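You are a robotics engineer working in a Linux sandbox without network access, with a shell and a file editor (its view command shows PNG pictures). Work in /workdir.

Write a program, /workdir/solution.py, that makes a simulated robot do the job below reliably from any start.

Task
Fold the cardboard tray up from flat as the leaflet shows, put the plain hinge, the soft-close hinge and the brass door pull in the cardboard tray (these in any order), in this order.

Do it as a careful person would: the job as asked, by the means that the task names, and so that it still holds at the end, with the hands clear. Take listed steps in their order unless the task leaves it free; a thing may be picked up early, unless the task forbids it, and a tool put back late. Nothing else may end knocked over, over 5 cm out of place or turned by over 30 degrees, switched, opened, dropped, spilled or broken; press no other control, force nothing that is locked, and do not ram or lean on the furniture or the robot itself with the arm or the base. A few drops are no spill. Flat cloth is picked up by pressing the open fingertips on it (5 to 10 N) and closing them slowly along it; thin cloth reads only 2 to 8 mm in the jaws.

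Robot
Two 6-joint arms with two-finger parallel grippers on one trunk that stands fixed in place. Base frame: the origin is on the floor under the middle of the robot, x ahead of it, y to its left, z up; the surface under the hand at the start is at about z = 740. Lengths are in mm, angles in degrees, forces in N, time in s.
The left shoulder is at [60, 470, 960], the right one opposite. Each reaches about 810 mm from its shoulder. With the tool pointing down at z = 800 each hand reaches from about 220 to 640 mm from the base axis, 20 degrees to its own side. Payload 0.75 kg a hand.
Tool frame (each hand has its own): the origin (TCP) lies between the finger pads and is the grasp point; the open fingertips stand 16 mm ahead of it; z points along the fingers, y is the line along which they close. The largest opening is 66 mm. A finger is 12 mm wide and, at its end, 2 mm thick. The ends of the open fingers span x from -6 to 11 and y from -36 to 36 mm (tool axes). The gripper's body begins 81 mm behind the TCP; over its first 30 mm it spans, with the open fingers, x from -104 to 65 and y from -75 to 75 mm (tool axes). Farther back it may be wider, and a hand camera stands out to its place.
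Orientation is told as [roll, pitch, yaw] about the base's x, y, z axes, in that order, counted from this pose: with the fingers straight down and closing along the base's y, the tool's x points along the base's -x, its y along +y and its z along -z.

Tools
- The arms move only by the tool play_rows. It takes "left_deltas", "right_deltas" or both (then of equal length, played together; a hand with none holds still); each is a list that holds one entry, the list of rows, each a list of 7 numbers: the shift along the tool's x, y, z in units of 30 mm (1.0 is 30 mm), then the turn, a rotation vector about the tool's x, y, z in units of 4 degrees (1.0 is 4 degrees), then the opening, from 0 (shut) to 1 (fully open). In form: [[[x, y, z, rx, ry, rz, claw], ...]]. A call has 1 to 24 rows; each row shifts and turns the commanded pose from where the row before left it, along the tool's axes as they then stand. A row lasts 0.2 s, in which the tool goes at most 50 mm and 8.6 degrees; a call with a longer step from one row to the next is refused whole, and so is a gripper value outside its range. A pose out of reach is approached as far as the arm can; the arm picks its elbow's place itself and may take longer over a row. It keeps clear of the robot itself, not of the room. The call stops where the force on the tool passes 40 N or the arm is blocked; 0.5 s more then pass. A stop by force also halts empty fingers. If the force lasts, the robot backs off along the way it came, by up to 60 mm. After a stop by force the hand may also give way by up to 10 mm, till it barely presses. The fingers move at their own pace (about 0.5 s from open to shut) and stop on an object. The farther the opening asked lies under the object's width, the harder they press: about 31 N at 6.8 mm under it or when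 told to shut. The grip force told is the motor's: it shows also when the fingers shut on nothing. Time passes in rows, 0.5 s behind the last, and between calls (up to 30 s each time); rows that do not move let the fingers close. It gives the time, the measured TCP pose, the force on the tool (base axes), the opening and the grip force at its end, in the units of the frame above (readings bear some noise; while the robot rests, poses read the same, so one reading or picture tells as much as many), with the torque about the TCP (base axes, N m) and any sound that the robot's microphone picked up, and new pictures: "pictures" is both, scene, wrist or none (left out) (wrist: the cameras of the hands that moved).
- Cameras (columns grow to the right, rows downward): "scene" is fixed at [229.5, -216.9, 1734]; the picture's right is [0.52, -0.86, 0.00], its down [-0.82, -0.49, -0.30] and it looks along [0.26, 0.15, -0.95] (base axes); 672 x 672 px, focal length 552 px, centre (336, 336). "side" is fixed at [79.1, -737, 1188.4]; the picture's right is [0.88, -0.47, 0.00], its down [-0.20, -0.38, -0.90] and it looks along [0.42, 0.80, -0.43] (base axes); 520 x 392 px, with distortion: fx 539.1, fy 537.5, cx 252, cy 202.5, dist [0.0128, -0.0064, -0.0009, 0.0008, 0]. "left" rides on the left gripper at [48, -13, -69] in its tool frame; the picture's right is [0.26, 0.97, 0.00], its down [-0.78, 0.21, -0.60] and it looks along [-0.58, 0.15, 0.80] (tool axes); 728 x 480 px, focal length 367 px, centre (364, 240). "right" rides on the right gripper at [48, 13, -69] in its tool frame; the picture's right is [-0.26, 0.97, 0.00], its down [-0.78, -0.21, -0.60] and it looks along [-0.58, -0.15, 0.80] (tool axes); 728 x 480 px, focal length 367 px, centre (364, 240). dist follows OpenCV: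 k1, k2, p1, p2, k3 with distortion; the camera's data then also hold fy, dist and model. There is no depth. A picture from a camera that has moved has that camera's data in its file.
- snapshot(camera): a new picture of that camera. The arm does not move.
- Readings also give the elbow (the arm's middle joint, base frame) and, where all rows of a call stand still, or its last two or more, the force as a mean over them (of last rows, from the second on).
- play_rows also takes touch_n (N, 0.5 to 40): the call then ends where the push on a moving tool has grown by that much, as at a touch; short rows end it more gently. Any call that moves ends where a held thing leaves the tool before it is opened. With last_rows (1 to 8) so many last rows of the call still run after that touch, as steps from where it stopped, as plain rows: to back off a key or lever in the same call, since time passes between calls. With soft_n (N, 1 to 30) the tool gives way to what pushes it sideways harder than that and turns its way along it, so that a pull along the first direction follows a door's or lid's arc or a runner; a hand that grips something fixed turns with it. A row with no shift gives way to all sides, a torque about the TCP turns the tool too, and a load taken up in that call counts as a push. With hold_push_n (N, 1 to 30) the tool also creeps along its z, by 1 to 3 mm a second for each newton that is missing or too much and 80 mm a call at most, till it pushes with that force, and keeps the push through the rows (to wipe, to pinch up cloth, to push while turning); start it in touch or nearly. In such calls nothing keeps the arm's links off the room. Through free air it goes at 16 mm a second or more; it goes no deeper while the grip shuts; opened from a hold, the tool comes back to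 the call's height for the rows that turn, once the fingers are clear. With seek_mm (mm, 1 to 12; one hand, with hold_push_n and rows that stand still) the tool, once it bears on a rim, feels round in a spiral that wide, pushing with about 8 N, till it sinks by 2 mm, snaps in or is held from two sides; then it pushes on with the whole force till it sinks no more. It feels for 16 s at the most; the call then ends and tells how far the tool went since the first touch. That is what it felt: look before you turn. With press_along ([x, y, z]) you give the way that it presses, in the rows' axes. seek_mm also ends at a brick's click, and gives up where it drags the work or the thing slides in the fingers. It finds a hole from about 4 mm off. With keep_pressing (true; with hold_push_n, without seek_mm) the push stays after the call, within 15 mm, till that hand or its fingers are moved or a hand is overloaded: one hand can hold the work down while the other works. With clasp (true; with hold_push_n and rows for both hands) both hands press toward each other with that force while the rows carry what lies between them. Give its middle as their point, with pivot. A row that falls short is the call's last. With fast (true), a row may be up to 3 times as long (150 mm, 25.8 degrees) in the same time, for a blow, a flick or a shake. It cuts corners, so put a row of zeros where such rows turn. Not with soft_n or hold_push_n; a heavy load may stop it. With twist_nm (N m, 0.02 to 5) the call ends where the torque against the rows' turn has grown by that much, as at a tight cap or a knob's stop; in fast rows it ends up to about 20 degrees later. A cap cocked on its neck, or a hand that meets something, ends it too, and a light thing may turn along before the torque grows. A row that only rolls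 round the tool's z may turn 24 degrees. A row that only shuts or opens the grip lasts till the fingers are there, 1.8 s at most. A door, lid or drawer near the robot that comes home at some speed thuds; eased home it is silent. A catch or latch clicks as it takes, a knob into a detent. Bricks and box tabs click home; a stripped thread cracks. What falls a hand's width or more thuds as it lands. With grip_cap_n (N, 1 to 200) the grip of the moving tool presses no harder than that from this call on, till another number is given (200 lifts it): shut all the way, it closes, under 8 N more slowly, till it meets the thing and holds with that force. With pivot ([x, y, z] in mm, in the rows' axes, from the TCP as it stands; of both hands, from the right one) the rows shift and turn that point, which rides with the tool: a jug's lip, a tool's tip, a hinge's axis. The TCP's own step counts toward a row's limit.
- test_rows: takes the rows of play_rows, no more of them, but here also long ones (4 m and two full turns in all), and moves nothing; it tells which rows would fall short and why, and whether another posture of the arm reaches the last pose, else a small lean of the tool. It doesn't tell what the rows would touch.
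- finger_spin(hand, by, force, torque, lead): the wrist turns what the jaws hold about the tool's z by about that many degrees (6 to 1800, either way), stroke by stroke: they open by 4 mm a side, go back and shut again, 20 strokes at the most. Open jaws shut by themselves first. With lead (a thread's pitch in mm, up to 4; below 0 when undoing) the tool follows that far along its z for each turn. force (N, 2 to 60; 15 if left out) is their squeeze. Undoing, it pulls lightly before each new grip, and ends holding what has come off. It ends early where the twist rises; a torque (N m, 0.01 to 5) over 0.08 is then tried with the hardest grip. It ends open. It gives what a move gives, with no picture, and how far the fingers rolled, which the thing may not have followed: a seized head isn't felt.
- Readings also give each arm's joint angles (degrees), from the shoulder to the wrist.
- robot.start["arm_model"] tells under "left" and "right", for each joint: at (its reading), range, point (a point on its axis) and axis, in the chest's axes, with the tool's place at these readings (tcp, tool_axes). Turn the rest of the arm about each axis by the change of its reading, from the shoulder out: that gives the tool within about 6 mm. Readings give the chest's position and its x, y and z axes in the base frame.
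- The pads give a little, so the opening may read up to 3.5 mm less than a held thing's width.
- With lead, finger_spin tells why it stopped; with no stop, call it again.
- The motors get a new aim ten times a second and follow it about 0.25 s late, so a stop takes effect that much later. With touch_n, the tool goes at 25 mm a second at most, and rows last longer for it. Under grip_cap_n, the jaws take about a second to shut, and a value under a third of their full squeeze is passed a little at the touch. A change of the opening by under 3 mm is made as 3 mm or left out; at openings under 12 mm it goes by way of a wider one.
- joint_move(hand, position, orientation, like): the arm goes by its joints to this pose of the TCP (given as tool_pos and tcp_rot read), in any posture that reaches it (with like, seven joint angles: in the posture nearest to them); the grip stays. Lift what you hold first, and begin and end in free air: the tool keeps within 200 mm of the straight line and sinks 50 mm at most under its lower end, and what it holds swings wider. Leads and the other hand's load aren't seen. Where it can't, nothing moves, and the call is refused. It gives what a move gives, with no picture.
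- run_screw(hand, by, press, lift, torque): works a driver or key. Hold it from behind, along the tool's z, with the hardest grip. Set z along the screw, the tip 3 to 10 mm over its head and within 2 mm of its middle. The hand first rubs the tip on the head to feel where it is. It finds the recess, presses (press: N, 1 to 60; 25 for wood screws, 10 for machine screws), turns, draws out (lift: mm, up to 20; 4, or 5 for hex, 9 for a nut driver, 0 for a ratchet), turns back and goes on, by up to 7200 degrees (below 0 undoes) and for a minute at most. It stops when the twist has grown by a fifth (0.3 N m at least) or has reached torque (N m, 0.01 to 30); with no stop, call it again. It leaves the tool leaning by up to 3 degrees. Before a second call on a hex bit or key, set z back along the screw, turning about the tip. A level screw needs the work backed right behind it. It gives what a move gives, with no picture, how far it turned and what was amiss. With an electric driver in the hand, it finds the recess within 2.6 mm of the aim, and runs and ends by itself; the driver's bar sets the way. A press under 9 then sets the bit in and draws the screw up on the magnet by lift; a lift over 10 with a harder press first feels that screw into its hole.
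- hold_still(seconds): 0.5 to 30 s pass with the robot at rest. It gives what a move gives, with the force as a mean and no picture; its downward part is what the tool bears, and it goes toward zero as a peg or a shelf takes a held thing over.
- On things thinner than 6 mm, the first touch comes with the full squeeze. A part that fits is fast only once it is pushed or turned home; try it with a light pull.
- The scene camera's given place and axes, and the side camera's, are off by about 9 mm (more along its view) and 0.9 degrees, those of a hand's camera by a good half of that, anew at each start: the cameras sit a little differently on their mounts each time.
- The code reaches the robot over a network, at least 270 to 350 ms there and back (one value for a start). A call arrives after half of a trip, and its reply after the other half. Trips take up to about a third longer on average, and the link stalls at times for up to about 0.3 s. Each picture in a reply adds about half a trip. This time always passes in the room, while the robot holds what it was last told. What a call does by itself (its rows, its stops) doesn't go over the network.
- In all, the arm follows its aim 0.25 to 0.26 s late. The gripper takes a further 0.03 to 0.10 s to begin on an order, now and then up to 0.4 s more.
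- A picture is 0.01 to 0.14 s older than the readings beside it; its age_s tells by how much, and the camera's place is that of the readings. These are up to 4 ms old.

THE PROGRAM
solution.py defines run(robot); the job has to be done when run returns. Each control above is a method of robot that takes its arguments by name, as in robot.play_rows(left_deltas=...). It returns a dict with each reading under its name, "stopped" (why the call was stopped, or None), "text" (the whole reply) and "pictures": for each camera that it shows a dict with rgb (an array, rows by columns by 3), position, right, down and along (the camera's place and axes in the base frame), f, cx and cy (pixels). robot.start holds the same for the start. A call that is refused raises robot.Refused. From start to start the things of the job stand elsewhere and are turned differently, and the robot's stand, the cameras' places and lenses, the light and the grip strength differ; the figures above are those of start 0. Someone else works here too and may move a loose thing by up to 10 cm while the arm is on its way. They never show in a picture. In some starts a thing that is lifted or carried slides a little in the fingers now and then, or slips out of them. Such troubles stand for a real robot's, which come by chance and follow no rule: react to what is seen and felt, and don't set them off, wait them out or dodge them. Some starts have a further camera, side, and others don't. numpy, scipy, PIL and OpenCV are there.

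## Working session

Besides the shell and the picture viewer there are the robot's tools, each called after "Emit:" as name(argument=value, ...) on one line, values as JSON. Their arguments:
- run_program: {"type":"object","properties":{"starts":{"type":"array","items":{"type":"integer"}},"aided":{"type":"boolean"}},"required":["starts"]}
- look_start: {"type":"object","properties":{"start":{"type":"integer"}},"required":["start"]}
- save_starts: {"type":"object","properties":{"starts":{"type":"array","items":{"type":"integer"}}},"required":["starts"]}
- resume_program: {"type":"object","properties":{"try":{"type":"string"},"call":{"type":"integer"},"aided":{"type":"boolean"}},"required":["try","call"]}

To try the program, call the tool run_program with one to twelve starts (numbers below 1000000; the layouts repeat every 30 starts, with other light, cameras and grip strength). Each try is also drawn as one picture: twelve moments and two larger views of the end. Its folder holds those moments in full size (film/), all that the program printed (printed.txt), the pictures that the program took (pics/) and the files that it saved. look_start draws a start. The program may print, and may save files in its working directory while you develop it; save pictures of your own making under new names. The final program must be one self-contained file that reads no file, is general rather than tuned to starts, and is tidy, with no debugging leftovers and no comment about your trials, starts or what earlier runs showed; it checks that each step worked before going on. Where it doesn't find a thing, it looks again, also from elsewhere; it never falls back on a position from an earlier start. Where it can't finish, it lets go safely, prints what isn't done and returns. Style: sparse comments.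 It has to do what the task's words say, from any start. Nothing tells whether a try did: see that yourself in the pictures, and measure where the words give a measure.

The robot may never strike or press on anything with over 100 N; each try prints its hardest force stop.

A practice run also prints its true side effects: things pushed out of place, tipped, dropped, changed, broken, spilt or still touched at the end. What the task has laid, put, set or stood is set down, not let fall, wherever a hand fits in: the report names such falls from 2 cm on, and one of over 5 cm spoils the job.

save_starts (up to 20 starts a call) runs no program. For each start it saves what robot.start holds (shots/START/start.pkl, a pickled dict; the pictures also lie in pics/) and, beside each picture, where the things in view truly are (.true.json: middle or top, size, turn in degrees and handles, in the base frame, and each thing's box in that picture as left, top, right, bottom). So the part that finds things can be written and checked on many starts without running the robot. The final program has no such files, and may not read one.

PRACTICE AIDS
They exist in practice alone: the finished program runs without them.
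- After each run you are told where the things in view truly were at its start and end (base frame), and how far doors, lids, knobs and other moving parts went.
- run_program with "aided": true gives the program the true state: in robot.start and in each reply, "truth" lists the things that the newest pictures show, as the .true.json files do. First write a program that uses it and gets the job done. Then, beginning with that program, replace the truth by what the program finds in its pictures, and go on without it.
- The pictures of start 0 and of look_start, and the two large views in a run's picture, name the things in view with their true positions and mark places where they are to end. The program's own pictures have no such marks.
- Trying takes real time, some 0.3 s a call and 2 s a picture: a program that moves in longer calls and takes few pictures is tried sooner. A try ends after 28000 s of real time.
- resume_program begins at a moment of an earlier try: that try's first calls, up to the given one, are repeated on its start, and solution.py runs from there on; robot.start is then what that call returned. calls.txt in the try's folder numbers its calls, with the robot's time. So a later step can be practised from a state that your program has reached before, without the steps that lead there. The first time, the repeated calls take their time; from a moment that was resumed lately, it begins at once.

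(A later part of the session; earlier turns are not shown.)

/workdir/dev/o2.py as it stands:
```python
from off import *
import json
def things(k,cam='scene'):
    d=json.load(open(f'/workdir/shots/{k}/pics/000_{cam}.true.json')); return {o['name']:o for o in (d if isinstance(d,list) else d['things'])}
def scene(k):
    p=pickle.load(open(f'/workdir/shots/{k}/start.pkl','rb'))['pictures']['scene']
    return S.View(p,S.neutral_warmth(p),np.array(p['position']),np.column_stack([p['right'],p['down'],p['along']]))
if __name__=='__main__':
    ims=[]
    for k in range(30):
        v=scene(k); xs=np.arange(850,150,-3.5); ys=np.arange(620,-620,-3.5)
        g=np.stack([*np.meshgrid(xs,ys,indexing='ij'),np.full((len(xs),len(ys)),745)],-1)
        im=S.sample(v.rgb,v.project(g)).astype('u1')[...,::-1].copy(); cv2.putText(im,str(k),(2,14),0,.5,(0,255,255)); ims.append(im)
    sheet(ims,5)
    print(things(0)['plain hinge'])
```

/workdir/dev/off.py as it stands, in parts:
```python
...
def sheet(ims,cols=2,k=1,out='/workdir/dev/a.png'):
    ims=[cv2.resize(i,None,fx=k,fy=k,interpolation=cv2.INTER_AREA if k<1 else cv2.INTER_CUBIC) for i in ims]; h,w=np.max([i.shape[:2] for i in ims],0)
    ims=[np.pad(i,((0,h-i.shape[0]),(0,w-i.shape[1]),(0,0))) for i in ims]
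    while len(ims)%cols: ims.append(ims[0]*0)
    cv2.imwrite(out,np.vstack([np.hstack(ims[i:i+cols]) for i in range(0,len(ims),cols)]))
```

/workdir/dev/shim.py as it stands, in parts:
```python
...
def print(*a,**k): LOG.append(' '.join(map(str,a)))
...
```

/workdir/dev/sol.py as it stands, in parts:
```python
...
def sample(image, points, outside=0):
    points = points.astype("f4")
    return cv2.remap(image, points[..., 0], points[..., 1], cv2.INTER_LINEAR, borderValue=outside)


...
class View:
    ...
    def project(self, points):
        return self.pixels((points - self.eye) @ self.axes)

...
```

```bash
cd /workdir; cat src/e_fold.py
```

```text
# ---------------------------------------------------------------- folding

HOME, HOME_YAW = np.array([402, 0, TABLE]), -7.5
HOLD = 14


def finger_toward(axes, direction, gap=OPEN):
    return fingertip(np.sign(axes[:, 1] @ direction), gap)


def flap_face(outer, top, inner, distance):
    """In the tray's y and z: a point on the inner wall's outer face, and the normal into that face."""
    def along(angle):
        return np.array([cos(angle), sin(angle)])

    last = outer + top + inner
    middle = [HALF_Y, CARD / 2] + 52 * along(outer) + 4.8 * along(outer + top) + distance * along(last)
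    return middle - CARD / 2 * along(last + 90), along(last + 90)


class Folder(Station):
    """Folds the tray: one hand holds it down while the other works at its own end."""

    retries = 0

    def leaning(self, end, lean):
        return tool_axes(-UP - end * self.tray.y * tan(lean), self.tray.y, -self.tray.x)

    def expect(self, angles):
        self.tray = self.tray.bent(angles)

    def confirm(self, crease, least):
        if self.tray.angles[crease] < least:
            raise Setback(f"the {crease[0]} crease stands at only {self.tray.angles[crease]:.0f} degrees")

    def hold(self, end, spot, lean):
        """Holds the tray down at that spot for work at that end."""
        holder = self.arms[-end]
        self.lift(holder, 100)
        holder.swing(self.tray.at(*spot, 100), self.leaning(-end, lean), gap=0)
        self.inspect(end)
        holder.to(self.tray.at(*spot, 12))
        self.move()
        holder.to(on_table(holder.planned()[0], CARD + 1), force=-UP * HOLD, resting=True)
        self.move()
        self.inspect(end)

    def unpress(self, arm):
        p = arm.point()
        arm.to(p, force=-UP * 8, rows=3, resting=True)
        arm.to(p + UP * 12, rows=4)

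    def release(self, end):
        holder = self.arms[-end]
        self.unpress(holder)
        self.lift(holder, 85)
        self.move()
        self.ready(holder)
        self.move()

    def peel(self, end, x, length, radius, top):
        """Presses a fingertip against a flat flap's far edge and carries that edge up."""
        arm, holder, outward = self.arms[end], self.arms[-end], self.tray.y * end
        axes, edge = self.leaning(end, 5), self.tray.at(x, end * length)
        at, push, sink = finger_toward(axes, outward), 4.5, (1, 2.2, 0.2, 3.2)[self.retries % 4]
        arm.swing(edge + outward * 4 + UP * 85, axes, at)
        arm.to(edge + outward * 4 + UP * 7, at=at)
        self.move()
        arm.to(edge + outward * 4 - UP * sink, at=at, step=3)
        self.move(learn=False)
        arm.to(edge - UP * sink, at=at, force=-outward * push, rows=6)
        holder.by(ZERO, force=-UP * HOLD + outward * push * 0.7, rows=6, resting=True)
        self.move()
        edge, angle = np.r_[arm.point(at)[:2], edge[2]], -np.degrees(sink / radius)
        while angle < top:
            angle += np.degrees(np.interp(angle, [0, 8, 20], [0.5, 0.8, 2]) / radius)
            radial = outward * cos(angle) + UP * sin(angle)
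            arm.add(arm.solve(edge + (radial - outward) * radius, axes, at, arm.goal), at=at,
                    force=-radial * push * np.interp(angle, [20, 50], [1, 0.7]))
        self.move()
        holder.by(ZERO, force=-UP * HOLD, resting=True)
        p = arm.point(at)
        arm.to(p + UP * 3, at=at, rows=3)
        arm.to(np.r_[(edge + outward * 15)[:2], p[2] + 8], at=at)
        self.move()

    def pinch(self, arm, p, axes, gaps):
        for gap in (*gaps, 0, 0, 0):
            arm.to(p, axes, gap=gap)
        self.move()
        if not 0.3 < arm.width < 6:
            raise Setback("the fingers missed the card")

    def wall_axes(self, side, angle):
        """The directions up a long wall and into the tray from it."""
        across = self.tray.x * side
        return across * cos(angle) + UP * sin(angle), UP * cos(angle) - across * sin(angle)

    def roll(self, side, end):
        """Takes a raised ear and bends its wall up with it."""
        arm, outward, root = self.arms[end], self.tray.y * end, self.tray.at(side * HALF_X, end * EAR_ROOT, CARD / 2)

        def pose(angle):
            up, inward = self.wall_axes(side, angle)
            along = outward * cos(42) + inward * sin(42)
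            return root + up * 28 + along * 44, tool_axes(-along * cos(25) - up * sin(25),
                                                          inward * cos(42) - outward * sin(42), self.tray.x * side)

        p, axes = pose(0)
        lower = finger_toward(axes, -UP)
        under = np.r_[(p + axes @ (lower - TIP))[:2], root[2] + 5]
        arm.swing(under + outward * 35 + UP * 50, axes, lower)
        arm.to(under + outward * 35, at=lower)
        self.move()
        arm.to(under, at=lower, step=10)
        self.move()
        self.pinch(arm, p, axes, (50, 34, 18))
        for angle in range(5, 61, 5):
            arm.to(*pose(angle), force=self.wall_axes(side, angle)[1] * 1.5)
        self.move()
        for angle in range(55, 29, -5):
            arm.to(*pose(angle))
        arm.by(ZERO, gap=30, rows=3)
        arm.by(-arm.planned()[1][:, 2] * 45)
        self.move()
        self.expect({("wall", side): 28, ("ear", side, end): 20})

    def flatten(self, side, end):
        """Pushes a bent ear back into line with its wall."""
        arm, outward = self.arms[end], self.tray.y * end
        up, inward = self.wall_axes(side, self.tray.angles["wall", side])
        p = self.tray.at(side * HALF_X, end * (EAR_ROOT + 50), CARD / 2) + up * 22
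        arm.swing(p + inward * 50, tool_axes(-UP - outward * tan(15), self.tray.x, outward), gap=0)
        arm.to(p + inward * 20)
        self.move()
        arm.to(p - inward * 1.5, step=5)
        arm.by(ZERO, rows=8)
        self.move(learn=False)
        arm.to(p + inward * 20, step=8)
        self.expect({("ear", side, end): 7})

    def start_wall(self, side, end):
        """Gives a long wall enough of a bend for a finger to get under it."""
        wall, ear = ("wall", side), ("ear", side, end)
        self.hold(end, (side * 55, -end * 20), 30)
        if self.tray.angles[wall] < 15:
            if self.tray.angles[ear] < 9:
                self.peel(end, side * 90, EAR_END, EAR_END - EAR_ROOT, 46)
                self.inspect(end, ear)
                self.confirm(ear, 9)
            self.roll(side, end)
            self.inspect(end, wall, ear)
        if self.tray.angles[ear] > 12:
            self.flatten(side, end)
            self.inspect(end, wall, ear)
        self.confirm(wall, 15)
        self.release(end)

    def raise_wall(self, side, end):
        """Bends a long wall well past upright, so that it springs back to upright."""
        arm, wall = self.arms[end], ("wall", side)
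        self.hold(end, (-side * 15, -end * 68), 25)
        across, outward, lean = self.tray.x * side, self.tray.y * end, 18 if side > 0 else 14
        axes = tool_axes(-UP - across * tan(lean) - outward * tan(22 if side > 0 else 14), across, outward)
        at, root = finger_toward(axes, across), self.tray.at(side * HALF_X, end * 65)

        def contact(angle):
            up, inward = self.wall_axes(side, angle)
            along_finger = self.wall_axes(side, max(angle, 85 - lean))[0]
            return root + up * WALL - along_finger * 12 + (UP - inward) * CARD / 2

        arm.swing(root + across * 60 + UP * 85, axes, at)
        arm.to(root + across * 58 + UP * 12, at=at)
        self.move()
        for angle in np.linspace(26, 148, 21):
            push = self.wall_axes(side, angle)[1] * np.interp(angle, [26, 40], [0, 1.8])
            arm.to(contact(angle), at=at, force=push, step=8)
        self.move()
        self.wait(8)
        for angle in np.linspace(148, 70, 6):
            arm.to(contact(angle), at=at)
        self.expect({wall: 85})
        self.inspect(end, wall)
        self.confirm(wall, 78)
        self.release(end)

    def fold_ear(self, side, end):
        """Takes an ear from above and bends it well past square."""
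        arm, ear, skew = self.arms[end], ("ear", side, end), 9 if side > 0 else 0
        outward, root = self.tray.y * end, self.tray.at(side * HALF_X, end * EAR_ROOT, CARD / 2)

        def pose(angle, wall=88):
            up, inward = self.wall_axes(side, wall)
            along, normal = outward * cos(angle) + inward * sin(angle), inward * cos(angle) - outward * sin(angle)
            return root + up * 32 + along * 48, tool_axes(along * tan(skew) - up, normal, along * side)

        start = self.tray.angles[ear]
        p, axes = pose(start)
        arm.swing(p + UP * 50, axes, gap=40)
        self.move()
        arm.to(p, step=15)
        self.move()
        self.pinch(arm, p, axes, (25, 10))
        for angle in np.linspace(start, 157, 28)[1:]:
            arm.to(*pose(angle), force=unit(pose(angle + 1)[0] - pose(angle)[0]) * 0.4)
        self.move()
        self.wait(7)
        for angle in np.linspace(157, 92, 12)[1:]:
            arm.to(*pose(angle))
        arm.by(ZERO, gap=24, rows=3)
        self.expect({ear: 93})
        self.inspect(end, ear)
        self.confirm(ear, 70)

    def fold_ears(self, end):
        self.hold(end, (0, -end * (135 if self.tray.angles["outer", -end] < 8 else 42)), 10)
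        for side in (-1, 1):
            if self.tray.angles["ear", side, end] < 70:
                self.fold_ear(side, end)
        self.release(end)

    def rear(self, end):
        """Gets under a peeled end flap, stands it up and bends its inner wall over."""
        arm, outward, axes = self.arms[end], self.tray.y * end, self.leaning(end, 28)
        at = finger_toward(axes, outward)

        def reach(y, z, **options):
            arm.to(self.tray.at(0, end * y, z), at=at, **options)

        arm.swing(self.tray.at(0, end * 230, 70), axes, at)
        reach(226, 30)
        reach(224, 5, step=10)
        self.move()
        reach(207, 4, step=6)
        for outer, bend in ((3, 15), (20, 28), (45, 35), (70, 38), (90, 40), (90, 60), (90, 80), (90, 100), (90, 115)):
            p, normal = flap_face(outer, bend / 2, bend / 2, 38)
            reach(*p, force=(outward * normal[0] + UP * normal[1]) * (0.5 if bend < 50 else 1.1), step=8)
        self.move()
        self.wait(4)
        for outer, bend in ((90, 90), (88, 62), (70, 58), (45, 55), (30, 50)):
            reach(*flap_face(outer, bend / 2, bend / 2, 38)[0], step=15)
        arm.by(outward * 15 + UP * 75)
        self.move()
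        self.expect(flap_angles(end, 50, 64))

    def bend(self, end):
        return self.tray.angles["top", end] + self.tray.angles["inner", end]

    def tuck(self, end):
        """Rolls the inner wall over the ears and down, with the other finger behind the outer wall.

        A flap that has sprung back from an earlier tuck is first stood up by that other finger.
        """
        arm, outward, outer = self.arms[end], self.tray.y * end, self.tray.angles["outer", end]

        def reach(y, z, lean, gap, finger=-1, **options):
            axes = self.leaning(end, lean)
            arm.to(self.tray.at(45, end * y, z), axes, finger_toward(axes, outward * finger, gap), gap, **options)

        axes = self.leaning(end, 25)
        arm.swing(self.tray.at(45, end * 175, 125), axes, finger_toward(axes, -outward))
        stages = [(90, bend) for bend in (110, 120, 130, 140, 150, 160, 172)]
        if self.bend(end) < 85:
            reach(165, 75, 25, OPEN, step=20)
            stages = [(50, 55), (70, 55), (90, 58), (90, 75), (90, 90), (90, 100)] + stages
        else:
            behind = HALF_Y + 52 * cos(outer) + 8
            reach(behind, 90, 20, OPEN, finger=1)
            reach(behind, 52 * sin(outer) - 10, 20, OPEN, finger=1, step=10)
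            reach(HALF_Y + 12, 41, 20, OPEN, finger=1, step=6)
            for gap in (OPEN, 58, 50, 42, 36):
                reach(HALF_Y + 1, 41, 25, gap, finger=1, force=-outward * 1.5, step=4, rows=2)
        self.move()
        for outer, bend in stages:
            top, lean = np.clip(bend - 128, 8, 54), np.clip(170 - bend, 0, 25)
            p, normal = flap_face(outer, top, bend - top, 30)
            gap = (HALF_Y + CARD / 2 - p[0]) / cos(lean) + np.interp(bend, [60, 100], [16, 0])
            reach(*p, lean, min(gap, OPEN) if outer == 90 else OPEN, step=8,
                  force=(outward * normal[0] * (bend < 90) + UP * normal[1]) * 1.1)
        self.move()
        self.expect({("outer", end): 90, ("top", end): 40, ("inner", end): 131})
        if arm.point()[2] > TABLE + 38:
            raise Setback("the inner wall did not go down")

    def latch(self, end):
        """The holder moves to the end's ridge and presses the tabs home while the other hand pinches the wall."""
        arm, holder, outward = self.arms[end], self.arms[-end], self.tray.y * end
        pointing = -UP + (self.tray.x * sin(58) + outward * cos(58)) * tan(35)
        ridge, loose, clicks = self.tray.at(-53, end * 103, 56), arm.gap, self.clicks
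        self.unpress(holder)
        self.lift(holder, 76)
        holder.to(ridge - outward * 90 + UP * 14, tool_axes(pointing, np.cross(pointing, outward), -outward))
        self.move()
        for offset, force in ((1.5, 18), (4, 21), (-1, 21)):
            arm.by(ZERO, gap=loose)
            holder.to(ridge + UP * 13)
            self.move()
            seen, share, _ = fit_tray(self.hand_view(holder), self.tray, ridge, SPREAD, [("wall", -1)])
            found = seen.at(*self.tray.local(ridge)) - ridge if share > 0.5 else ZERO
            spot = ridge + outward * (found @ outward + offset)
            holder.to(spot + UP * 7)
            holder.to(spot, step=3)
            self.move(learn=False)
            holder.to(spot, force=-UP * 11, rows=4, resting=True)
            self.move()
            arm.by(ZERO, gap=0, rows=6)
            self.move(grip_cap_n=6)
            holder.to(spot, force=-UP * force, rows=4, resting=True)
            self.move()
            self.unpress(holder)
            self.move()
            if self.clicks > clicks:
                break
        holder.by(UP * 10 - outward * 90)
        self.move()
        arm.by(ZERO, gap=OPEN, rows=4)
        self.lift(arm, 100)
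        self.move(grip_cap_n=200)
        self.ready(holder)
        self.expect(flap_angles(end, 90, 180) if self.clicks > clicks else flap_angles(end, 52, 105))

    def close_end(self, end):
        outer, *_ = flap = ("outer", end), ("top", end), ("inner", end)
        self.hold(end, (-25, -end * 42), 15)
        if self.tray.angles[outer] < 35 and self.bend(end) < 85:
            if self.bend(end) < 12:
                self.peel(end, 0, FLAP_END, FLAP_END - TOP_ROOT - 2.4, 55)
                self.inspect(end, *flap)
                if self.bend(end) < 12:
                    raise Setback("the end flap still lies flat")
            self.rear(end)
            self.inspect(end, *flap)
            self.confirm(outer, 35)
        self.tuck(end)
        self.latch(end)
        self.inspect(end, *flap)
        self.confirm(outer, 82)

    def open_ends(self):
        return [end for end in self.arms if self.tray.angles["outer", end] < 82]

    def next_fold(self):
        """The leaflet's first step that is still to do, with its arguments."""
        angles = self.tray.angles
        if all(angle < 45 for crease, angle in angles.items() if crease[0] == "ear"):
            for side in (-1, 1):
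                if angles["wall", side] < 15 or angles["wall", side] < 60 and angles["ear", side, -side] > 15:
                    return self.start_wall, side, -side
            for side in (-1, 1):
                if angles["wall", side] < 78:
                    return self.raise_wall, side, -side
        for end in self.open_ends():
            if min(angles["ear", side, end] for side in (-1, 1)) < 70:
                return self.fold_ears, end
        return self.close_end, self.open_ends()[0]

    def review(self):
        """Looks at every crease afresh."""
        for end in self.arms:
            self.inspect(end, *[c for c in self.tray.angles if c[0] == "wall" or c[-1] == end])

    def way_home(self):
        return np.r_[(HOME - self.tray.origin)[:2], 0, 0, 0, HOME_YAW - self.tray.yaw]

    def drag_path(self, end, y, motion):
        """Poses of a fingertip that takes the tray through this motion, or None if they are out of reach."""
        tray, arm = self.tray, self.arms[end]
        stages = [tray.moved(motion * k, tray.origin)
                  for k in np.linspace(0, 1, int((norm(motion[:3]) + 2.5 * abs(motion[5])) / 7) + 2)]
        stances = [(0, 15, 0), (-25, 15, 0), (-25, 15, 40)]
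        if max(tray.angles.values()) < 35:
            stances += [(-45, 25, 0), (-45, 25, 40), (-45, 35, 40)]
        for x, lean, spin in stances:
            axes = tray.axes.T @ turn(UP * spin * end) @ self.leaning(end, lean)
            path = [(stage.at(x, end * y, CARD + 1), stage.axes @ axes) for stage in stages]
            if all(arm.reaches(p + UP * height, a) for p, a in (path[0], path[-1]) for height in (0, 90)):
                return path
        return None

    def drag(self):
        """Slides the tray toward its working place under pressing fingertips; it takes two to turn it."""
        motion = self.way_home()
        spots = {end: 135 if self.tray.angles["outer", end] < 8 else 42 for end in self.arms}
        paths = {self.arms[end]: self.drag_path(end, y, motion) for end, y in spots.items()}
        if not all(paths.values()) or sum(spots.values()) < 150:
            end, motion[5] = (1 if self.tray.origin[1] > 0 else -1), 0
            paths = {self.arms[end]: self.drag_path(end, 42, motion) or self.drag_path(end, spots[end], motion)}
        if not all(paths.values()):
            raise GiveUp("the tray is out of reach")
        for arm, ((p, axes), *_) in paths.items():
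            arm.swing(p + UP * 90, axes, gap=0)
            arm.to(p + UP * 10)
        self.move()
        for arm, path in paths.items():
            arm.to(path[0][0], force=-UP * 8, resting=True)
        self.move()
        for arm, path in paths.items():
            for (before, _), (p, axes) in zip(path, path[1:]):
                arm.add(arm.solve(p, axes, TIP, arm.goal), force=-UP * 8 + unit(p - before) * 3.2)
        self.move()
        for arm in paths:
            self.unpress(arm)
        self.move()
```

View /workdir/dev/a.png

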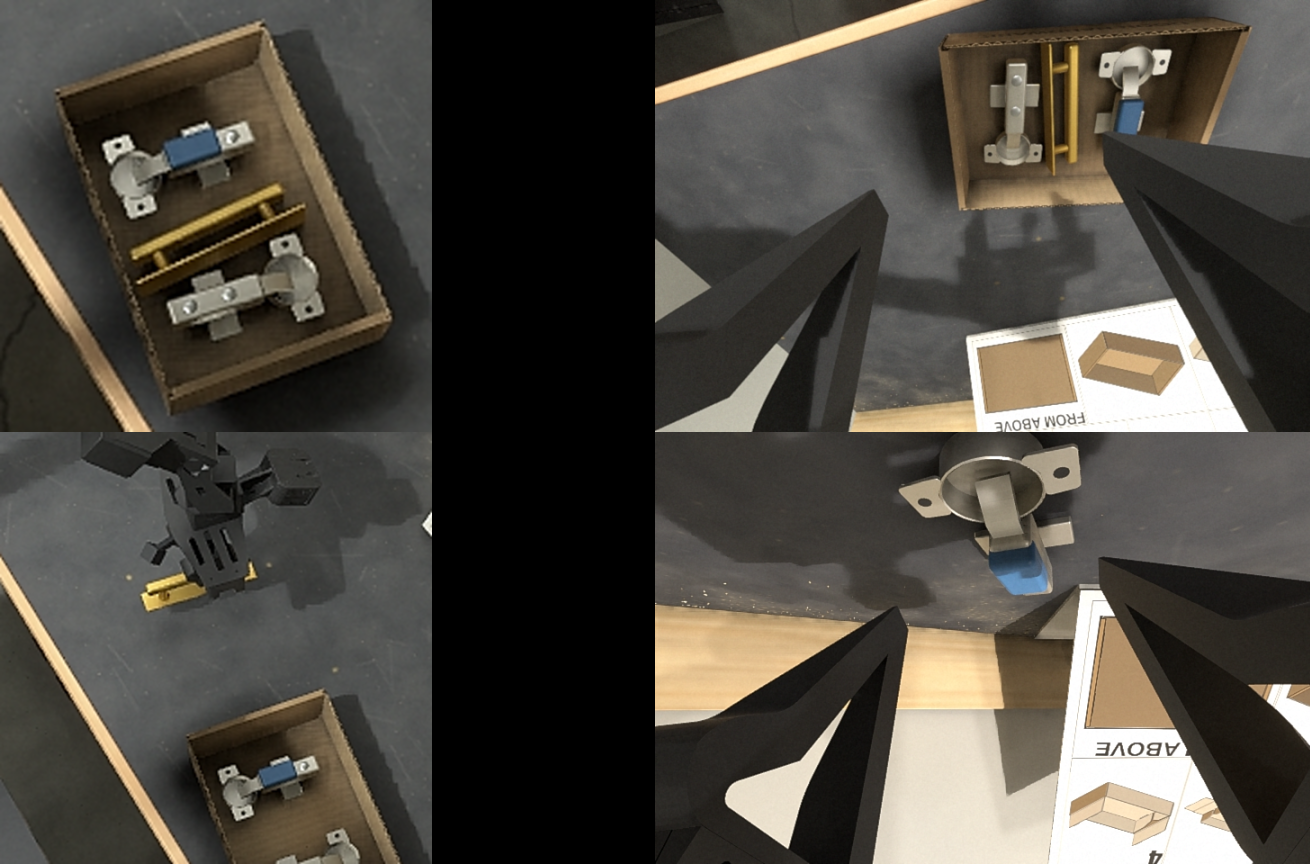

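```bash
cd /workdir/dev; cat watch.py; cat x4.py; cat shim.py; cat build.py
```

```text
_fit=fit_tray; LAST={}
def fit_tray(*a,**k):
    r=_fit(*a,**k); LAST['share']=r[1]; return r
_refind=refind
def refind(*a,**k):
    r=_refind(*a,**k); LAST['score']=r[0]; return r
NAMES={'plain hinge':'hinge','soft-close hinge':'hinge','brass door pull':'pull'}
def versus(spy,t):
    c=[(norm(t.origin[:2]-spy.T[n]['centre'][:2]),n) for n,k in NAMES.items() if k==t.kind and n in spy.T]
    s=f'{t.kind[0]}({t.origin[0]:.0f},{t.origin[1]:.0f},{t.yaw:.0f})'
    if not c: return s
    T=spy.T[min(c)[1]]; e=t.origin[:2]-T['centre'][:2]
    return s+f"e({e[0]:.0f},{e[1]:.0f},{wrap(t.yaw-T['yaw'],180):.0f})z{T['centre'][2]-740:.0f}"
def watch(spy,j):
    ins=j.inspect
    def inspect(end,*u):
        spy.tag=(end,u)
        try: ins(end,*u)
        finally:
            spy.tag=''; cr=[k for k in j.tray.angles if k[0]=='wall' or k[-1]==end]
            if 'cardboard tray' in spy.T:
                t=spy.tray(); e=j.tray.local(t.at(0,end*150))-[0,end*150,0]
                print(f'look{end:+d} {spy.n} s{LAST["share"]:.2f}',e,f'{j.tray.yaw-t.yaw:.1f}',' '.join(f'{short(k)}{j.tray.angles[k]:.0f}/{t.angles[k]:.0f}' for k in cr if max(abs(t.angles[k]),abs(j.tray.angles[k]))>2))
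            else: print(f'look{end:+d} {spy.n} s{LAST["share"]:.2f}',j.tray.origin,f'{j.tray.yaw:.1f}',' '.join(f'{short(k)}{j.tray.angles[k]:.0f}' for k in cr if abs(j.tray.angles[k])>2))
    j.inspect=inspect
    lc=j.locate
    def locate(v):
        try: lc(v)
        finally:
            s=f'locate {spy.n} s{LAST["share"]:.2f} {j.tray.origin[:2]} {j.tray.yaw:.1f}'
            if 'cardboard tray' in spy.T: t=spy.tray(); s+=f' e{(j.tray.origin-t.origin)[:2]}'
            print(s)
    j.locate=locate
    ts=j.take_stock
    def take_stock():
        spy.tag='stock'; ts(); spy.tag=''; print('  stock',spy.n,*[versus(spy,t) for t in j.things])
    j.take_stock=take_stock
    ap=j.approach
    def approach(arm,thing):
        spy.tag=('thing',thing.kind,thing.origin,thing.yaw); t=ap(arm,thing); spy.tag=''; print('  seen',spy.n,f'{LAST["score"]:.2f}',versus(spy,t)); return t
    j.approach=approach
    tk=j.take
    def take(arm,thing):
        try: return tk(arm,thing)
        finally: print('  take',spy.n,arm.point()-thing.origin,'w',arm.width,arm.grip,f'lean {np.degrees(np.arccos(-arm.planned()[1][2,2])):.0f}')
    j.take=take
    at=j.attempt
    def attempt(step,*a,**k):
        r=at(step,*a,**k)
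        if step.__name__ not in ('take_stock',): spy.mark(f'm{spy.n}',f'{step.__name__}{a} {r}')
        return r
    j.attempt=attempt
def trace(spy,j,end,cams=None):
    mv=j.move
    def move(**k):
        mv(**k)
        for c in cams or (j.arms[end].name,): j.picture(c)
        A=spy.angles(); a,o=j.arms[end],j.arms[-end]; L=lambda p:j.tray.local(p)*[1,end,1]
        f=finger_toward(a.planned()[1],-j.tray.y*end,a.width); t=spy.tray()
        print('   ',spy.n,[round(A[c,end]) for c in('outer','top','inner')],'in',L(a.point(f)),'out',L(a.point(f*[1,-1,1])),'w',a.width,a.grip,'hold',L(o.point()),'tray',L(t.at(0,end*105)))
    j.move=move
def test(spy):
    j=spy.job=Job(spy); watch(spy,j)
    try: j.work(); print('DONE',spy.n)
    except GiveUp as e: print('GIVEUP',e); j.let_go()
def test(spy):
    j=spy.job=Job(spy); j.failures=0; watch(spy,j)
    spy.resume('053_start18','s7'); spy.n=286
    for a in j.arms.values(): a.update(spy.start); a.forget_plan(); a.gap=a.width if a.width>3 else 0
    j.attempt(j.pack)
# ======== development shim
import pickle,glob,traceback,sys
np.set_printoptions(precision=1,suppress=True,linewidth=220)
class Spy:
    def __init__(s,robot):
        s.robot=robot; s.start=robot.start; s.n=0; s.T={}; s.log=[]; s.job=None; s.Refused=robot.Refused; s.see(robot.start); s.tag=''
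    def see(s,r): s.T.update({t['name']:t for t in r.get('truth',[])})
    def __getattr__(s,name):
        def call(**k):
            r=getattr(s.robot,name)(**k); s.n+=1; s.see(r)
            for l in r['text'].split('\n'):
                if any(w in l for w in ('reach','heard','short','clear')): print('  >',l[:160])
            if r['stopped']: print('  STOP',s.n,r['stopped'][:100])
            if name=='snapshot' and s.job:
                import cv2
                p=dict(r['pictures'][k['camera']]); p['png']=cv2.imencode('.png',p.pop('rgb'))[1]
                j=s.job
                s.log.append(dict(n=s.n,cam=k['camera'],tag=s.tag,pic=p,rep={a:b for a,b in r.items() if a not in('pictures','text')},T=dict(s.T),
                    cal={e:(a.offsets,a.mount,a.neutral) for e,a in j.arms.items()},q={e:a.q for e,a in j.arms.items()},w={e:a.width for e,a in j.arms.items()},fix=j.scene_fix,tray=(j.tray.origin,j.tray.axes,j.tray.angles)))
            return r
        return call
    def angles(s):
        out={}
        for n,t in s.T.items():
            w=n.split()[2:]
            if 'now' in t and n.startswith('cardboard'):
                g={'front':-1,'back':1,'left':1,'right':-1}
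                k=('wall',g[w[0]]) if len(w)==2 else ('ear',g[w[1]],g[w[0]]) if w[2]=='ear' else ({'outer':'outer','wall':'top','inner':'inner'}[w[1]],g[w[0]])
                out[k]=t['now']
        return out
    def tray(s):
        t=s.T['cardboard tray']; return Tray(np.array([*t['centre'][:2],TABLE]),turn(UP*(t['yaw']%180-90)),{**dict.fromkeys(list(PANELS)[1:],0.0),**s.angles()})
    def save(s): pickle.dump(s.log,open('log.pkl','wb'))
    def mark(s,name,what=''):
        j=s.job; d={k:v for k,v in j.__dict__.items() if k not in('robot',) and not callable(v)}
        pickle.dump((pack(d),s.n),open(name+'.pkl','wb')); print(f'== {name} {what}')
    def resume(s,run,name):
        d,s.n=pickle.load(open(glob.glob(f'/workdir/runs/{run}*')[0]+f'/{name}.pkl','rb')); s.job.__dict__.update(unpack(d))
def pack(v):
    if type(v).__name__ in ('Arm','Tray','Thing'): return ('@',type(v).__name__,pack(v.__dict__))
    if type(v).__name__=='Counter': return v
    if isinstance(v,tuple) and v and type(v[0]).__name__=='Arm': return None
    if isinstance(v,dict): return {k:pack(x) for k,x in v.items()}
    if isinstance(v,list): return [pack(x) for x in v]
    return v
def unpack(v):
    if isinstance(v,tuple) and len(v)==3 and isinstance(v[0],str) and v[0]=='@':
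        o=object.__new__(globals()[v[1]]); o.__dict__.update(unpack(v[2])); return o
    if type(v).__name__=='Counter': return v
    if isinstance(v,dict): return {k:unpack(x) for k,x in v.items()}
    if isinstance(v,list): return [unpack(x) for x in v]
    return v
def short(k): return k[0][0]+''.join('-+'[v>0] for v in k[1:])
import builtins
LOG=[]
def print(*a,**k): LOG.append(' '.join(map(str,a)))
def run(robot):
    spy=Spy(robot)
    try: test(spy)
    except Exception: LOG.append(traceback.format_exc()[-900:])
    spy.save(); open('log.txt','w').write('\n'.join(LOG)+'\n')
    keep=[l for l in LOG if not l.startswith(('look','locate','  ','=='))or('STOP' in l and 'left the tool' not in l)]
    builtins.print('\n'.join(l[:900 if '\n' in l else 110] for l in keep)[-1200:])
"""build.py [final | test-file]: joins src/*.py into solution.py (and dev/sol.py for offline use)."""
import glob,sys
body=''.join(open(f).read() for f in sorted(glob.glob('/workdir/src/*.py')))
open('/workdir/dev/sol.py','w').write(body)
if len(sys.argv)>1:
    if sys.argv[1]!='final': body+='\n\n'+open('/workdir/dev/shim.py').read()+open('/workdir/dev/watch.py').read()+(open(sys.argv[1]).read() if sys.argv[1]!='shim' else '')
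    open('/workdir/solution.py','w').write(body)
```

```bash
cd /workdir; grep -n "" runs/057_start21/log.txt | sed -n '/approach/,$p' | cut -c1-220 | head -70
```

```text
(no output)
```

```bash
cd /workdir; grep -v "^look" runs/057_start21/log.txt | cut -c1-200 | head -75; grep -h "take " runs/05[67]*/log.txt | cut -c1-120
```

```text
locate 3 s1.00 [498.3 106.1] -28.1 e[ 2.3 10.1]
locate 40 s1.00 [498.3 106.1] -28.1 e[ 2.3 10.1]
== m40 calibrate() True
locate 42 s1.00 [495.4  96.5] -29.0 e[-0.6  0.5]
  stock 42 p(368,346,-32)e(0,1,0)z14 h(404,-264,-106)e(-2,1,-1)z10 h(650,-162,88)e(1,0,-1)z14
  seen 44 0.91 p(366,346,-32)e(-2,1,0)z14
  take 46 [ 0.4 -3.1  8.5] w 11.2 29.2 lean 0
locate 51 s1.00 [495.4  96.5] -29.0 e[-0.6  0.5]
  stock 51 p(380,392,-32)e(-1,0,0)z14 h(404,-264,-106)e(-2,1,-1)z10 h(650,-162,88)e(1,0,-1)z14
  seen 53 0.79 h(406,-262,-106)e(0,3,-1)z10
  take 55 [-1.1  1.3  7.1] w 16.1 29.9 lean 0
locate 60 s1.00 [495.4  96.5] -29.0 e[-0.6  0.5]
  stock 60 p(380,392,-32)e(-1,0,0)z14 h(398,-392,-106)e(-1,1,0)z10 h(650,-162,88)e(1,0,-1)z14
locate 69 s0.88 [404.1   1.6] -7.5 e[-0.9  0.6]
  stock 69 p(380,392,-32)e(-1,0,0)z14 h(398,-392,-106)e(-1,1,0)z10 h(650,-162,88)e(1,0,-1)z14
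== m69 make_room() True
== m96 start_wall(-1, 1) True
== m126 start_wall(1, -1) True
== m138 raise_wall(-1, 1) True
== m150 raise_wall(1, -1) True
== m176 fold_ears(1,) True
== m202 fold_ears(-1,) True
  STOP 224 stopped in row 24 (left hand): the held thing left the tool; the commanded pose is now the measured 
  STOP 225 stopped in row 3 (left hand): the held thing left the tool; the commanded pose is now the measured o
  > heard: click, click
== m239 close_end(1,) True
  STOP 261 stopped in row 24 (right hand): the held thing left the tool; the commanded pose is now the measured
  STOP 268 stopped in row 4 (right hand): the held thing left the tool; the commanded pose is now the measured 
  > heard: click, click
== m283 close_end(-1,) True
locate 285 s0.96 [396.7   1.9] -11.7 e[-1.3  0.9]
  stock 285 p(380,392,-32)e(-1,0,0)z14 h(398,-392,-106)e(-1,1,0)z10 h(650,-162,88)e(1,0,-1)z14
  seen 287 0.74 h(400,-390,-106)e(1,3,0)z10
  take 289 [-0.6  1.5  7.4] w 16.1 30.4 lean 0
locate 291 s0.95 [396.6   2. ] -11.7 e[-1.4  1. ]
locate 297 s0.95 [396.7   1.9] -11.7 e[-1.3  0.9]
  stock 297 p(380,392,-32)e(-1,0,0)z14 h(386,-46,168)e(0,2,0)z12 h(650,-162,88)e(1,0,-1)z14
== m297 pack('hinge',) True
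  seen 300 0.63 h(652,-158,88)e(3,4,-1)z14
  take 302 [ 2.   3.6 16.6] w 18.5 27.3 lean 28
locate 307 s0.95 [396.7   1.9] -11.7 e[-1.3  0.9]
  stock 307 p(380,392,-32)e(-1,0,0)z14 h(386,-46,168)e(0,2,0)z12 h(516,-396,88)e(-1,0,0)z14
== m307 pack('hinge',) True
  seen 309 0.78 h(518,-392,88)e(1,4,0)z14
  take 311 [-0.9  1.8  6.1] w 16.4 30.2 lean 0
locate 313 s0.95 [396.7   1.9] -11.7 e[-1.3  0.9]
locate 319 s0.96 [396.6   1.9] -11.7 e[-1.4  0.9]
  stock 319 p(380,392,-32)e(-1,0,0)z14 h(386,-46,168)e(0,2,0)z12 h(402,52,-10)e(1,2,2)z16
== m319 pack('hinge',) True
  seen 321 0.91 p(380,392,-32)e(-1,0,0)z14
  take 323 [ -1.1 -10.1   7.6] w 9.8 30.2 lean 0
locate 325 s0.94 [396.7   1.9] -11.6 e[-1.3  0.9]
locate 331 s0.96 [396.6   1.9] -11.6 e[-1.4  0.9]
  stock 353 h(386,-48,166)e(0,1,0)z12 h(402,52,-10)e(1,2,2)z16 h(520,-534,168)e(134,-485,2)z12
== m353 pack('pull',) True
pack: no camera shows the pull
== m354 let_go() True
== m354 pack('pull',) False
locate 356 s0.96 [396.6   1.9] -11.7 e[-1.4  0.9]
  stock 378 h(386,-48,166)e(0,1,0)z12 h(402,52,-10)e(1,2,2)z16 h(514,-534,168)e(128,-485,2)z12
pack: no camera shows the pull
== m379 let_go() True
== m379 pack('pull',) False
locate 381 s0.96 [396.6   1.9] -11.7 e[-1.4  0.9]
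  stock 403 h(386,-48,166)e(0,1,0)z12 h(402,52,-10)e(1,2,2)z16 h(512,-534,168)e(126,-485,2)z12
pack: no camera shows the pull
== m404 let_go() True
== m404 pack('pull',) False
locate 406 s0.96 [396.6   1.9] -11.7 e[-1.4  0.9]
  stock 428 h(386,-48,166)e(0,1,0)z12 h(402,52,-10)e(1,2,2)z16 h(510,-534,168)e(124,-485,2)z12
pack: no camera shows the pull
== m429 let_go() True
== m429 pack('pull',) False
locate 431 s0.96 [396.6   1.9] -11.7 e[-1.4  0.9]
  stock 453 h(386,-48,166)e(0,1,0)z12 h(402,52,-10)e(1,2,2)z16 h(510,-534,168)e(124,-485,2)z12
  take 47 [ 0.9 -2.4  5.7] w 16.5 19.8 lean 0
  take 274 [-1.5  2.1  5.1] w 16.2 19.8 lean 0
  take 286 [-0.5  2.6  5.6] w 16.7 20.2 lean 0
  take 299 [-1.  -7.9 12.4] w 11.6 20.1 lean 22
  take 309 [-3.5 -0.   6.3] w 8.7 20.0 lean 0
  take 54 [-0.4 -0.6 10. ] w 11.3 33.1 lean 18
  take 63 [ 0.1 -0.1  8.2] w 16.3 32.7 lean 10
  take 74 [-0.5 -0.1  3.7] w 16.2 31.7 lean 0
  take 324 [-1.   3.6  5.2] w 15.9 32.5 lean 0
  take 344 [0.3 3.  5.3] w 16.2 33.0 lean 0
  take 356 [-0.9 -3.9  6.8] w 9.3 33.3 lean 0
  take 46 [ 0.4 -3.1  8.5] w 11.2 29.2 lean 0
  take 55 [-1.1  1.3  7.1] w 16.1 29.9 lean 0
  take 289 [-0.6  1.5  7.4] w 16.1 30.4 lean 0
  take 302 [ 2.   3.6 16.6] w 18.5 27.3 lean 28
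  take 311 [-0.9  1.8  6.1] w 16.4 30.2 lean 0
  take 323 [ -1.1 -10.1   7.6] w 9.8 30.2 lean 0
  take 46 [-1.1 -2.9  8.1] w 9.9 24.7 lean 0
  take 55 [-0.6 -0.1  3.8] w 16.1 25.0 lean 0
  take 297 [-0.5  0.8  6.3] w 16.1 24.9 lean 0
  take 317 [3.  1.1 8.2] w 18.2 24.4 lean 46
  take 326 [ 1.4 -1.5  6. ] w 16.7 24.7 lean 0
  take 338 [-1.5  2.1  8.4] w 9.9 24.9 lean 0
```

```bash
cd /workdir; sed -n '300,332p' runs/057_start21/calls.txt | cut -c1-200; cat dev/off.py; cat dev/o8.py; cat dev/fake2.py | head -80
```

```text
300 813.9 s snapshot
301 816.1 s play_rows
302 817.9 s play_rows
303 821.8 s play_rows
304 823.9 s play_rows
305 828.3 s play_rows
306 833.5 s play_rows
307 833.8 s snapshot
308 840.3 s play_rows
309 840.6 s snapshot
310 842.8 s play_rows
311 844.6 s play_rows
312 849.8 s play_rows
313 850.1 s snapshot
314 855.1 s play_rows
315 857.5 s play_rows
316 861.6 s play_rows
317 867.3 s play_rows
318 870.9 s play_rows
319 871.2 s snapshot
320 876.1 s play_rows
321 876.4 s snapshot
322 878.6 s play_rows
323 880.4 s play_rows
324 883.1 s play_rows
325 883.4 s snapshot
326 887.0 s play_rows
327 889.4 s play_rows
328 892.2 s play_rows
329 897.8 s play_rows
330 901.0 s play_rows
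331 901.3 s snapshot
332 908.2 s play_rows
"""Replays logged pictures offline."""
import pickle,cv2,glob,numpy as np,sol as S
np.set_printoptions(precision=1,suppress=True,linewidth=200)
def load(run): return pickle.load(open(glob.glob(f'/workdir/runs/{run}*')[0]+'/log.pkl','rb'))
def pic(l): p=dict(l['pic']); p['rgb']=cv2.imdecode(p['png'],1); return p
def job(l,cls=None,widths=(66,66)):
    j=object.__new__(cls or S.Folder); j.arms={}
    for e,w in zip((1,-1),widths):
        a=j.arms[e]=object.__new__(S.Arm); a.end=e; a.name='left' if e>0 else 'right'; a.shoulder=np.array([60,470*e,960.])
        a.offsets,a.mount,a.neutral=l['cal'][e]; a.q=a.goal=l['q'][e]; a.width=a.gap=l.get('w',{}).get(e,w)
    j.tray=S.Tray(*l['tray']); j.scene_fix=l['fix']; j.picture=lambda c:pic(l); j.ready=j.move=j.stow=lambda *a,**k:None
    return j
def overlay(view,tray=None,polys=()):
    im=np.clip(view.rgb,0,255).astype('u1')[...,::-1].copy(); im[view.hidden>0]//=2
    for p in (tray.place(S.OUTLINES,view.eye) if tray else polys): cv2.polylines(im,[np.round(view.project(p)*8).astype('i4')],True,(0,255,0),1,cv2.LINE_AA,3)
    return im
def sheet(ims,cols=2,k=1,out='/workdir/dev/a.png'):
    ims=[cv2.resize(i,None,fx=k,fy=k,interpolation=cv2.INTER_AREA if k<1 else cv2.INTER_CUBIC) for i in ims]; h,w=np.max([i.shape[:2] for i in ims],0)
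    ims=[np.pad(i,((0,h-i.shape[0]),(0,w-i.shape[1]),(0,0))) for i in ims]
    while len(ims)%cols: ims.append(ims[0]*0)
    cv2.imwrite(out,np.vstack([np.hstack(ims[i:i+cols]) for i in range(0,len(ims),cols)]))
from o2 import *
import sys
ims=[];out=[]
for k in eval(sys.argv[1]):
    v=scene(k); T=things(k); got=[]; false=0
    for kind,n in (('pull',2),('hinge',3)):
        got+=S.find_things(v,kind,np.array([520,0,740.]),(290,540),n*3)
    v.hidden[:]=0
    for name,kind in (('brass door pull','pull'),('plain hinge','hinge'),('soft-close hinge','hinge')):
        if name not in T: continue
        c=S.on_table(T[name]['centre']); m=[g for g in got if g[1].kind==kind and S.norm(g[1].origin-c)<58]; got=[g for g in got if g not in m]
        sc=max([g[0] for g in m],default=0); out.append(sc)
        if sc<.6:
            xs=2*np.arange(-50,51); g=c+[0,0,11]+xs[:,None,None]*S.AHEAD+xs[None,:,None]*S.LEFT
            a,b=S.thing_plans(v,kind,c,(100-2*S.MARGIN,)*2)
            im=np.vstack([S.sample(v.rgb,v.project(g))[...,::-1],255*np.dstack([a,a,b])]).astype('u1').copy(); cv2.putText(im,f'{k} {sc:.2f}',(2,12),0,.45,(0,255,255)); ims.append(im)
    f=max(got,key=lambda g:g[0])
    if f[0]>.45: print(k,f'{f[0]:.2f}',f[1].origin[:2],end='; ')
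print(np.histogram(out,np.arange(0,1.01,.1))[0]); sheet(ims,16,1.1)
"""Offline dry run of the moves of dev/sol.py with a perfect robot."""
from fake import Fake,CL,dist
import sol,sys,numpy as np
np.set_printoptions(precision=1,suppress=True,linewidth=200)
def make(cls,tray=(402,0,-8),k=18,ff=False):
    r=Fake(k,tray); j=cls(r); j.tray=sol.Tray(np.array([tray[0],tray[1],740.]),sol.turn(sol.UP*tray[2]))
    if not ff: sol.STIFFNESS[:]=10**8
    return r,j
```

```bash
cd /workdir/dev; cat o2.py; python3 - <<'E'
from o2 import *
T=things(24)
for n,t in T.items():
    if not n.startswith('cardboard tray ') : print(n,t)
for k in range(30):
    T=things(k); L=[t for n,t in T.items() if 'leaflet' in n]
    print(k,[ (np.round(t['centre']).tolist(),round(t['yaw'])) for t in L],*[f"{n[0]}({T[n]['centre'][0]:.0f},{T[n]['centre'][1]:.0f},{T[n]['yaw']:.0f})" for n in ('plain hinge','soft-close hinge','brass door pull','cardboard tray') if n in T],[n for n in T if not any(w in n for w in('cardboard','hinge','pull','leaflet'))])
E
```

```text
from off import *
import json
def things(k,cam='scene'):
    d=json.load(open(f'/workdir/shots/{k}/pics/000_{cam}.true.json')); return {o['name']:o for o in (d if isinstance(d,list) else d['things'])}
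def scene(k):
    p=pickle.load(open(f'/workdir/shots/{k}/start.pkl','rb'))['pictures']['scene']
    return S.View(p,S.neutral_warmth(p),np.array(p['position']),np.column_stack([p['right'],p['down'],p['along']]))
if __name__=='__main__':
    ims=[]
    for k in range(30):
        v=scene(k); xs=np.arange(850,150,-3.5); ys=np.arange(620,-620,-3.5)
        g=np.stack([*np.meshgrid(xs,ys,indexing='ij'),np.full((len(xs),len(ys)),745)],-1)
        im=S.sample(v.rgb,v.project(g)).astype('u1')[...,::-1].copy(); cv2.putText(im,str(k),(2,14),0,.5,(0,255,255)); ims.append(im)
    sheet(ims,5)
    print(things(0)['plain hinge'])
cardboard tray {'name': 'cardboard tray', 'centre': [489.0, -72.0, 741.0], 'size': [211.0, 142.0, 2.0], 'yaw': -92.0, 'tilt': 0, 'foot_top_z': [740.0, 742.0], 'box': [342, 251, 448, 349]}
plain hinge {'name': 'plain hinge', 'centre': [467.0, -331.0, 750.0], 'size': [100.0, 56.0, 21.0], 'yaw': 129.0, 'tilt': 0, 'foot_top_z': [740.0, 761.0], 'box': [438, 426, 490, 468]}
soft-close hinge {'name': 'soft-close hinge', 'centre': [722.0, -201.0, 754.0], 'size': [100.0, 56.0, 28.0], 'yaw': 41.0, 'tilt': 0, 'foot_top_z': [740.0, 768.0], 'box': [522, 289, 557, 342]}
brass door pull {'name': 'brass door pull', 'centre': [439.0, 322.0, 754.0], 'size': [120.0, 22.0, 28.0], 'yaw': -58.0, 'tilt': 0, 'foot_top_z': [740.0, 768.0], 'box': [254, 134, 309, 173]}
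0 [] p(403,-289,65) s(571,-290,-138) b(528,352,22) c(416,-23,-103) []
1 [] p(298,-306,155) s(452,-349,-64) b(434,341,94) c(416,42,-79) []
2 [] p(373,-331,75) s(575,-315,1) b(573,327,43) c(515,-40,101) []
3 [] p(303,-306,20) s(433,-369,58) b(439,362,7) c(445,-77,98) []
4 [] p(467,-430,-179) s(501,-318,-95) b(507,392,13) c(442,4,70) []
5 [] p(408,-274,-69) s(527,-347,103) b(671,287,-3) c(465,70,-110) []
6 [] p(412,-295,66) s(614,-300,-84) b(405,382,28) c(512,-14,-82) []
7 [] p(392,-236,-177) s(577,-264,-3) b(368,292,2) c(424,-13,55) []
8 [] p(400,-253,96) s(614,-283,128) b(404,340,113) c(438,51,-77) []
9 [] p(404,-314,106) s(590,-456,-97) b(584,318,-104) c(485,-56,-97) []
10 [] p(400,-309,83) s(519,-251,-6) b(385,341,47) c(421,-18,-83) []
11 [] p(460,-278,-52) s(572,-342,76) b(294,345,63) c(435,85,57) []
12 [] p(360,-323,-50) s(599,-327,67) b(635,371,81) c(404,-126,-103) []
13 [] p(429,-455,140) s(579,-336,-42) b(669,255,-111) c(437,-127,-84) []
14 [] p(418,-345,84) s(547,-290,-54) b(334,304,118) c(388,-56,-88) []
15 [] p(303,-202,-58) s(564,-251,-73) b(248,351,-65) c(384,147,-97) []
16 [] p(457,-346,-137) s(634,-267,-138) b(406,280,-169) c(499,50,70) []
17 [] p(258,-238,-175) s(502,-236,-107) b(259,342,136) c(415,132,-122) []
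18 [] p(343,-306,-1) s(554,-272,-169) b(368,429,-5) c(444,-6,-80) []
19 [] p(360,-417,34) s(420,-280,67) b(370,339,-144) c(371,-11,64) []
20 [] p(403,-423,-154) s(494,-300,-158) b(345,301,3) c(414,4,-128) []
21 [] p(406,-265,-105) s(649,-162,89) b(368,345,-32) c(496,96,-119) []
22 [] p(352,-278,134) s(601,-301,-18) b(345,375,-136) c(393,-15,68) []
23 [] p(408,-333,156) s(542,-381,-155) b(402,422,15) c(482,45,69) []
24 [] p(467,-331,129) s(722,-201,41) b(439,322,-58) c(489,-72,-92) []
25 [] p(422,-342,73) s(578,-353,36) b(541,306,-169) c(505,27,-87) []
26 [] p(417,-429,133) s(616,-349,18) b(561,311,139) c(368,-124,100) []
27 [] p(349,-348,-56) s(532,-454,99) b(477,390,2) c(426,-88,105) []
28 [] p(319,-236,180) s(600,-259,-127) b(414,286,-178) c(504,21,82) []
29 [] p(465,-287,74) s(575,-320,84) b(360,385,105) c(422,8,-76) []
```

```bash
cd /workdir/dev; cat > o12.py <<'E'
from o2 import *
ims=[]
for k in (5,6,8,12,13,16,21,24,26,2):
    v=scene(k); xs=np.arange(950,200,-2.5); ys=np.arange(560,-560,-2.5)
    g=np.stack([*np.meshgrid(xs,ys,indexing='ij'),np.full((len(xs),len(ys)),745)],-1)
    im=S.sample(v.rgb,v.project(g)).astype('u1')[...,::-1].copy(); cv2.putText(im,str(k),(2,14),0,.5,(0,255,255)); ims.append(im)
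sheet(ims[:9],3)
E
python3 o12.py
```

```text
(no output)
```

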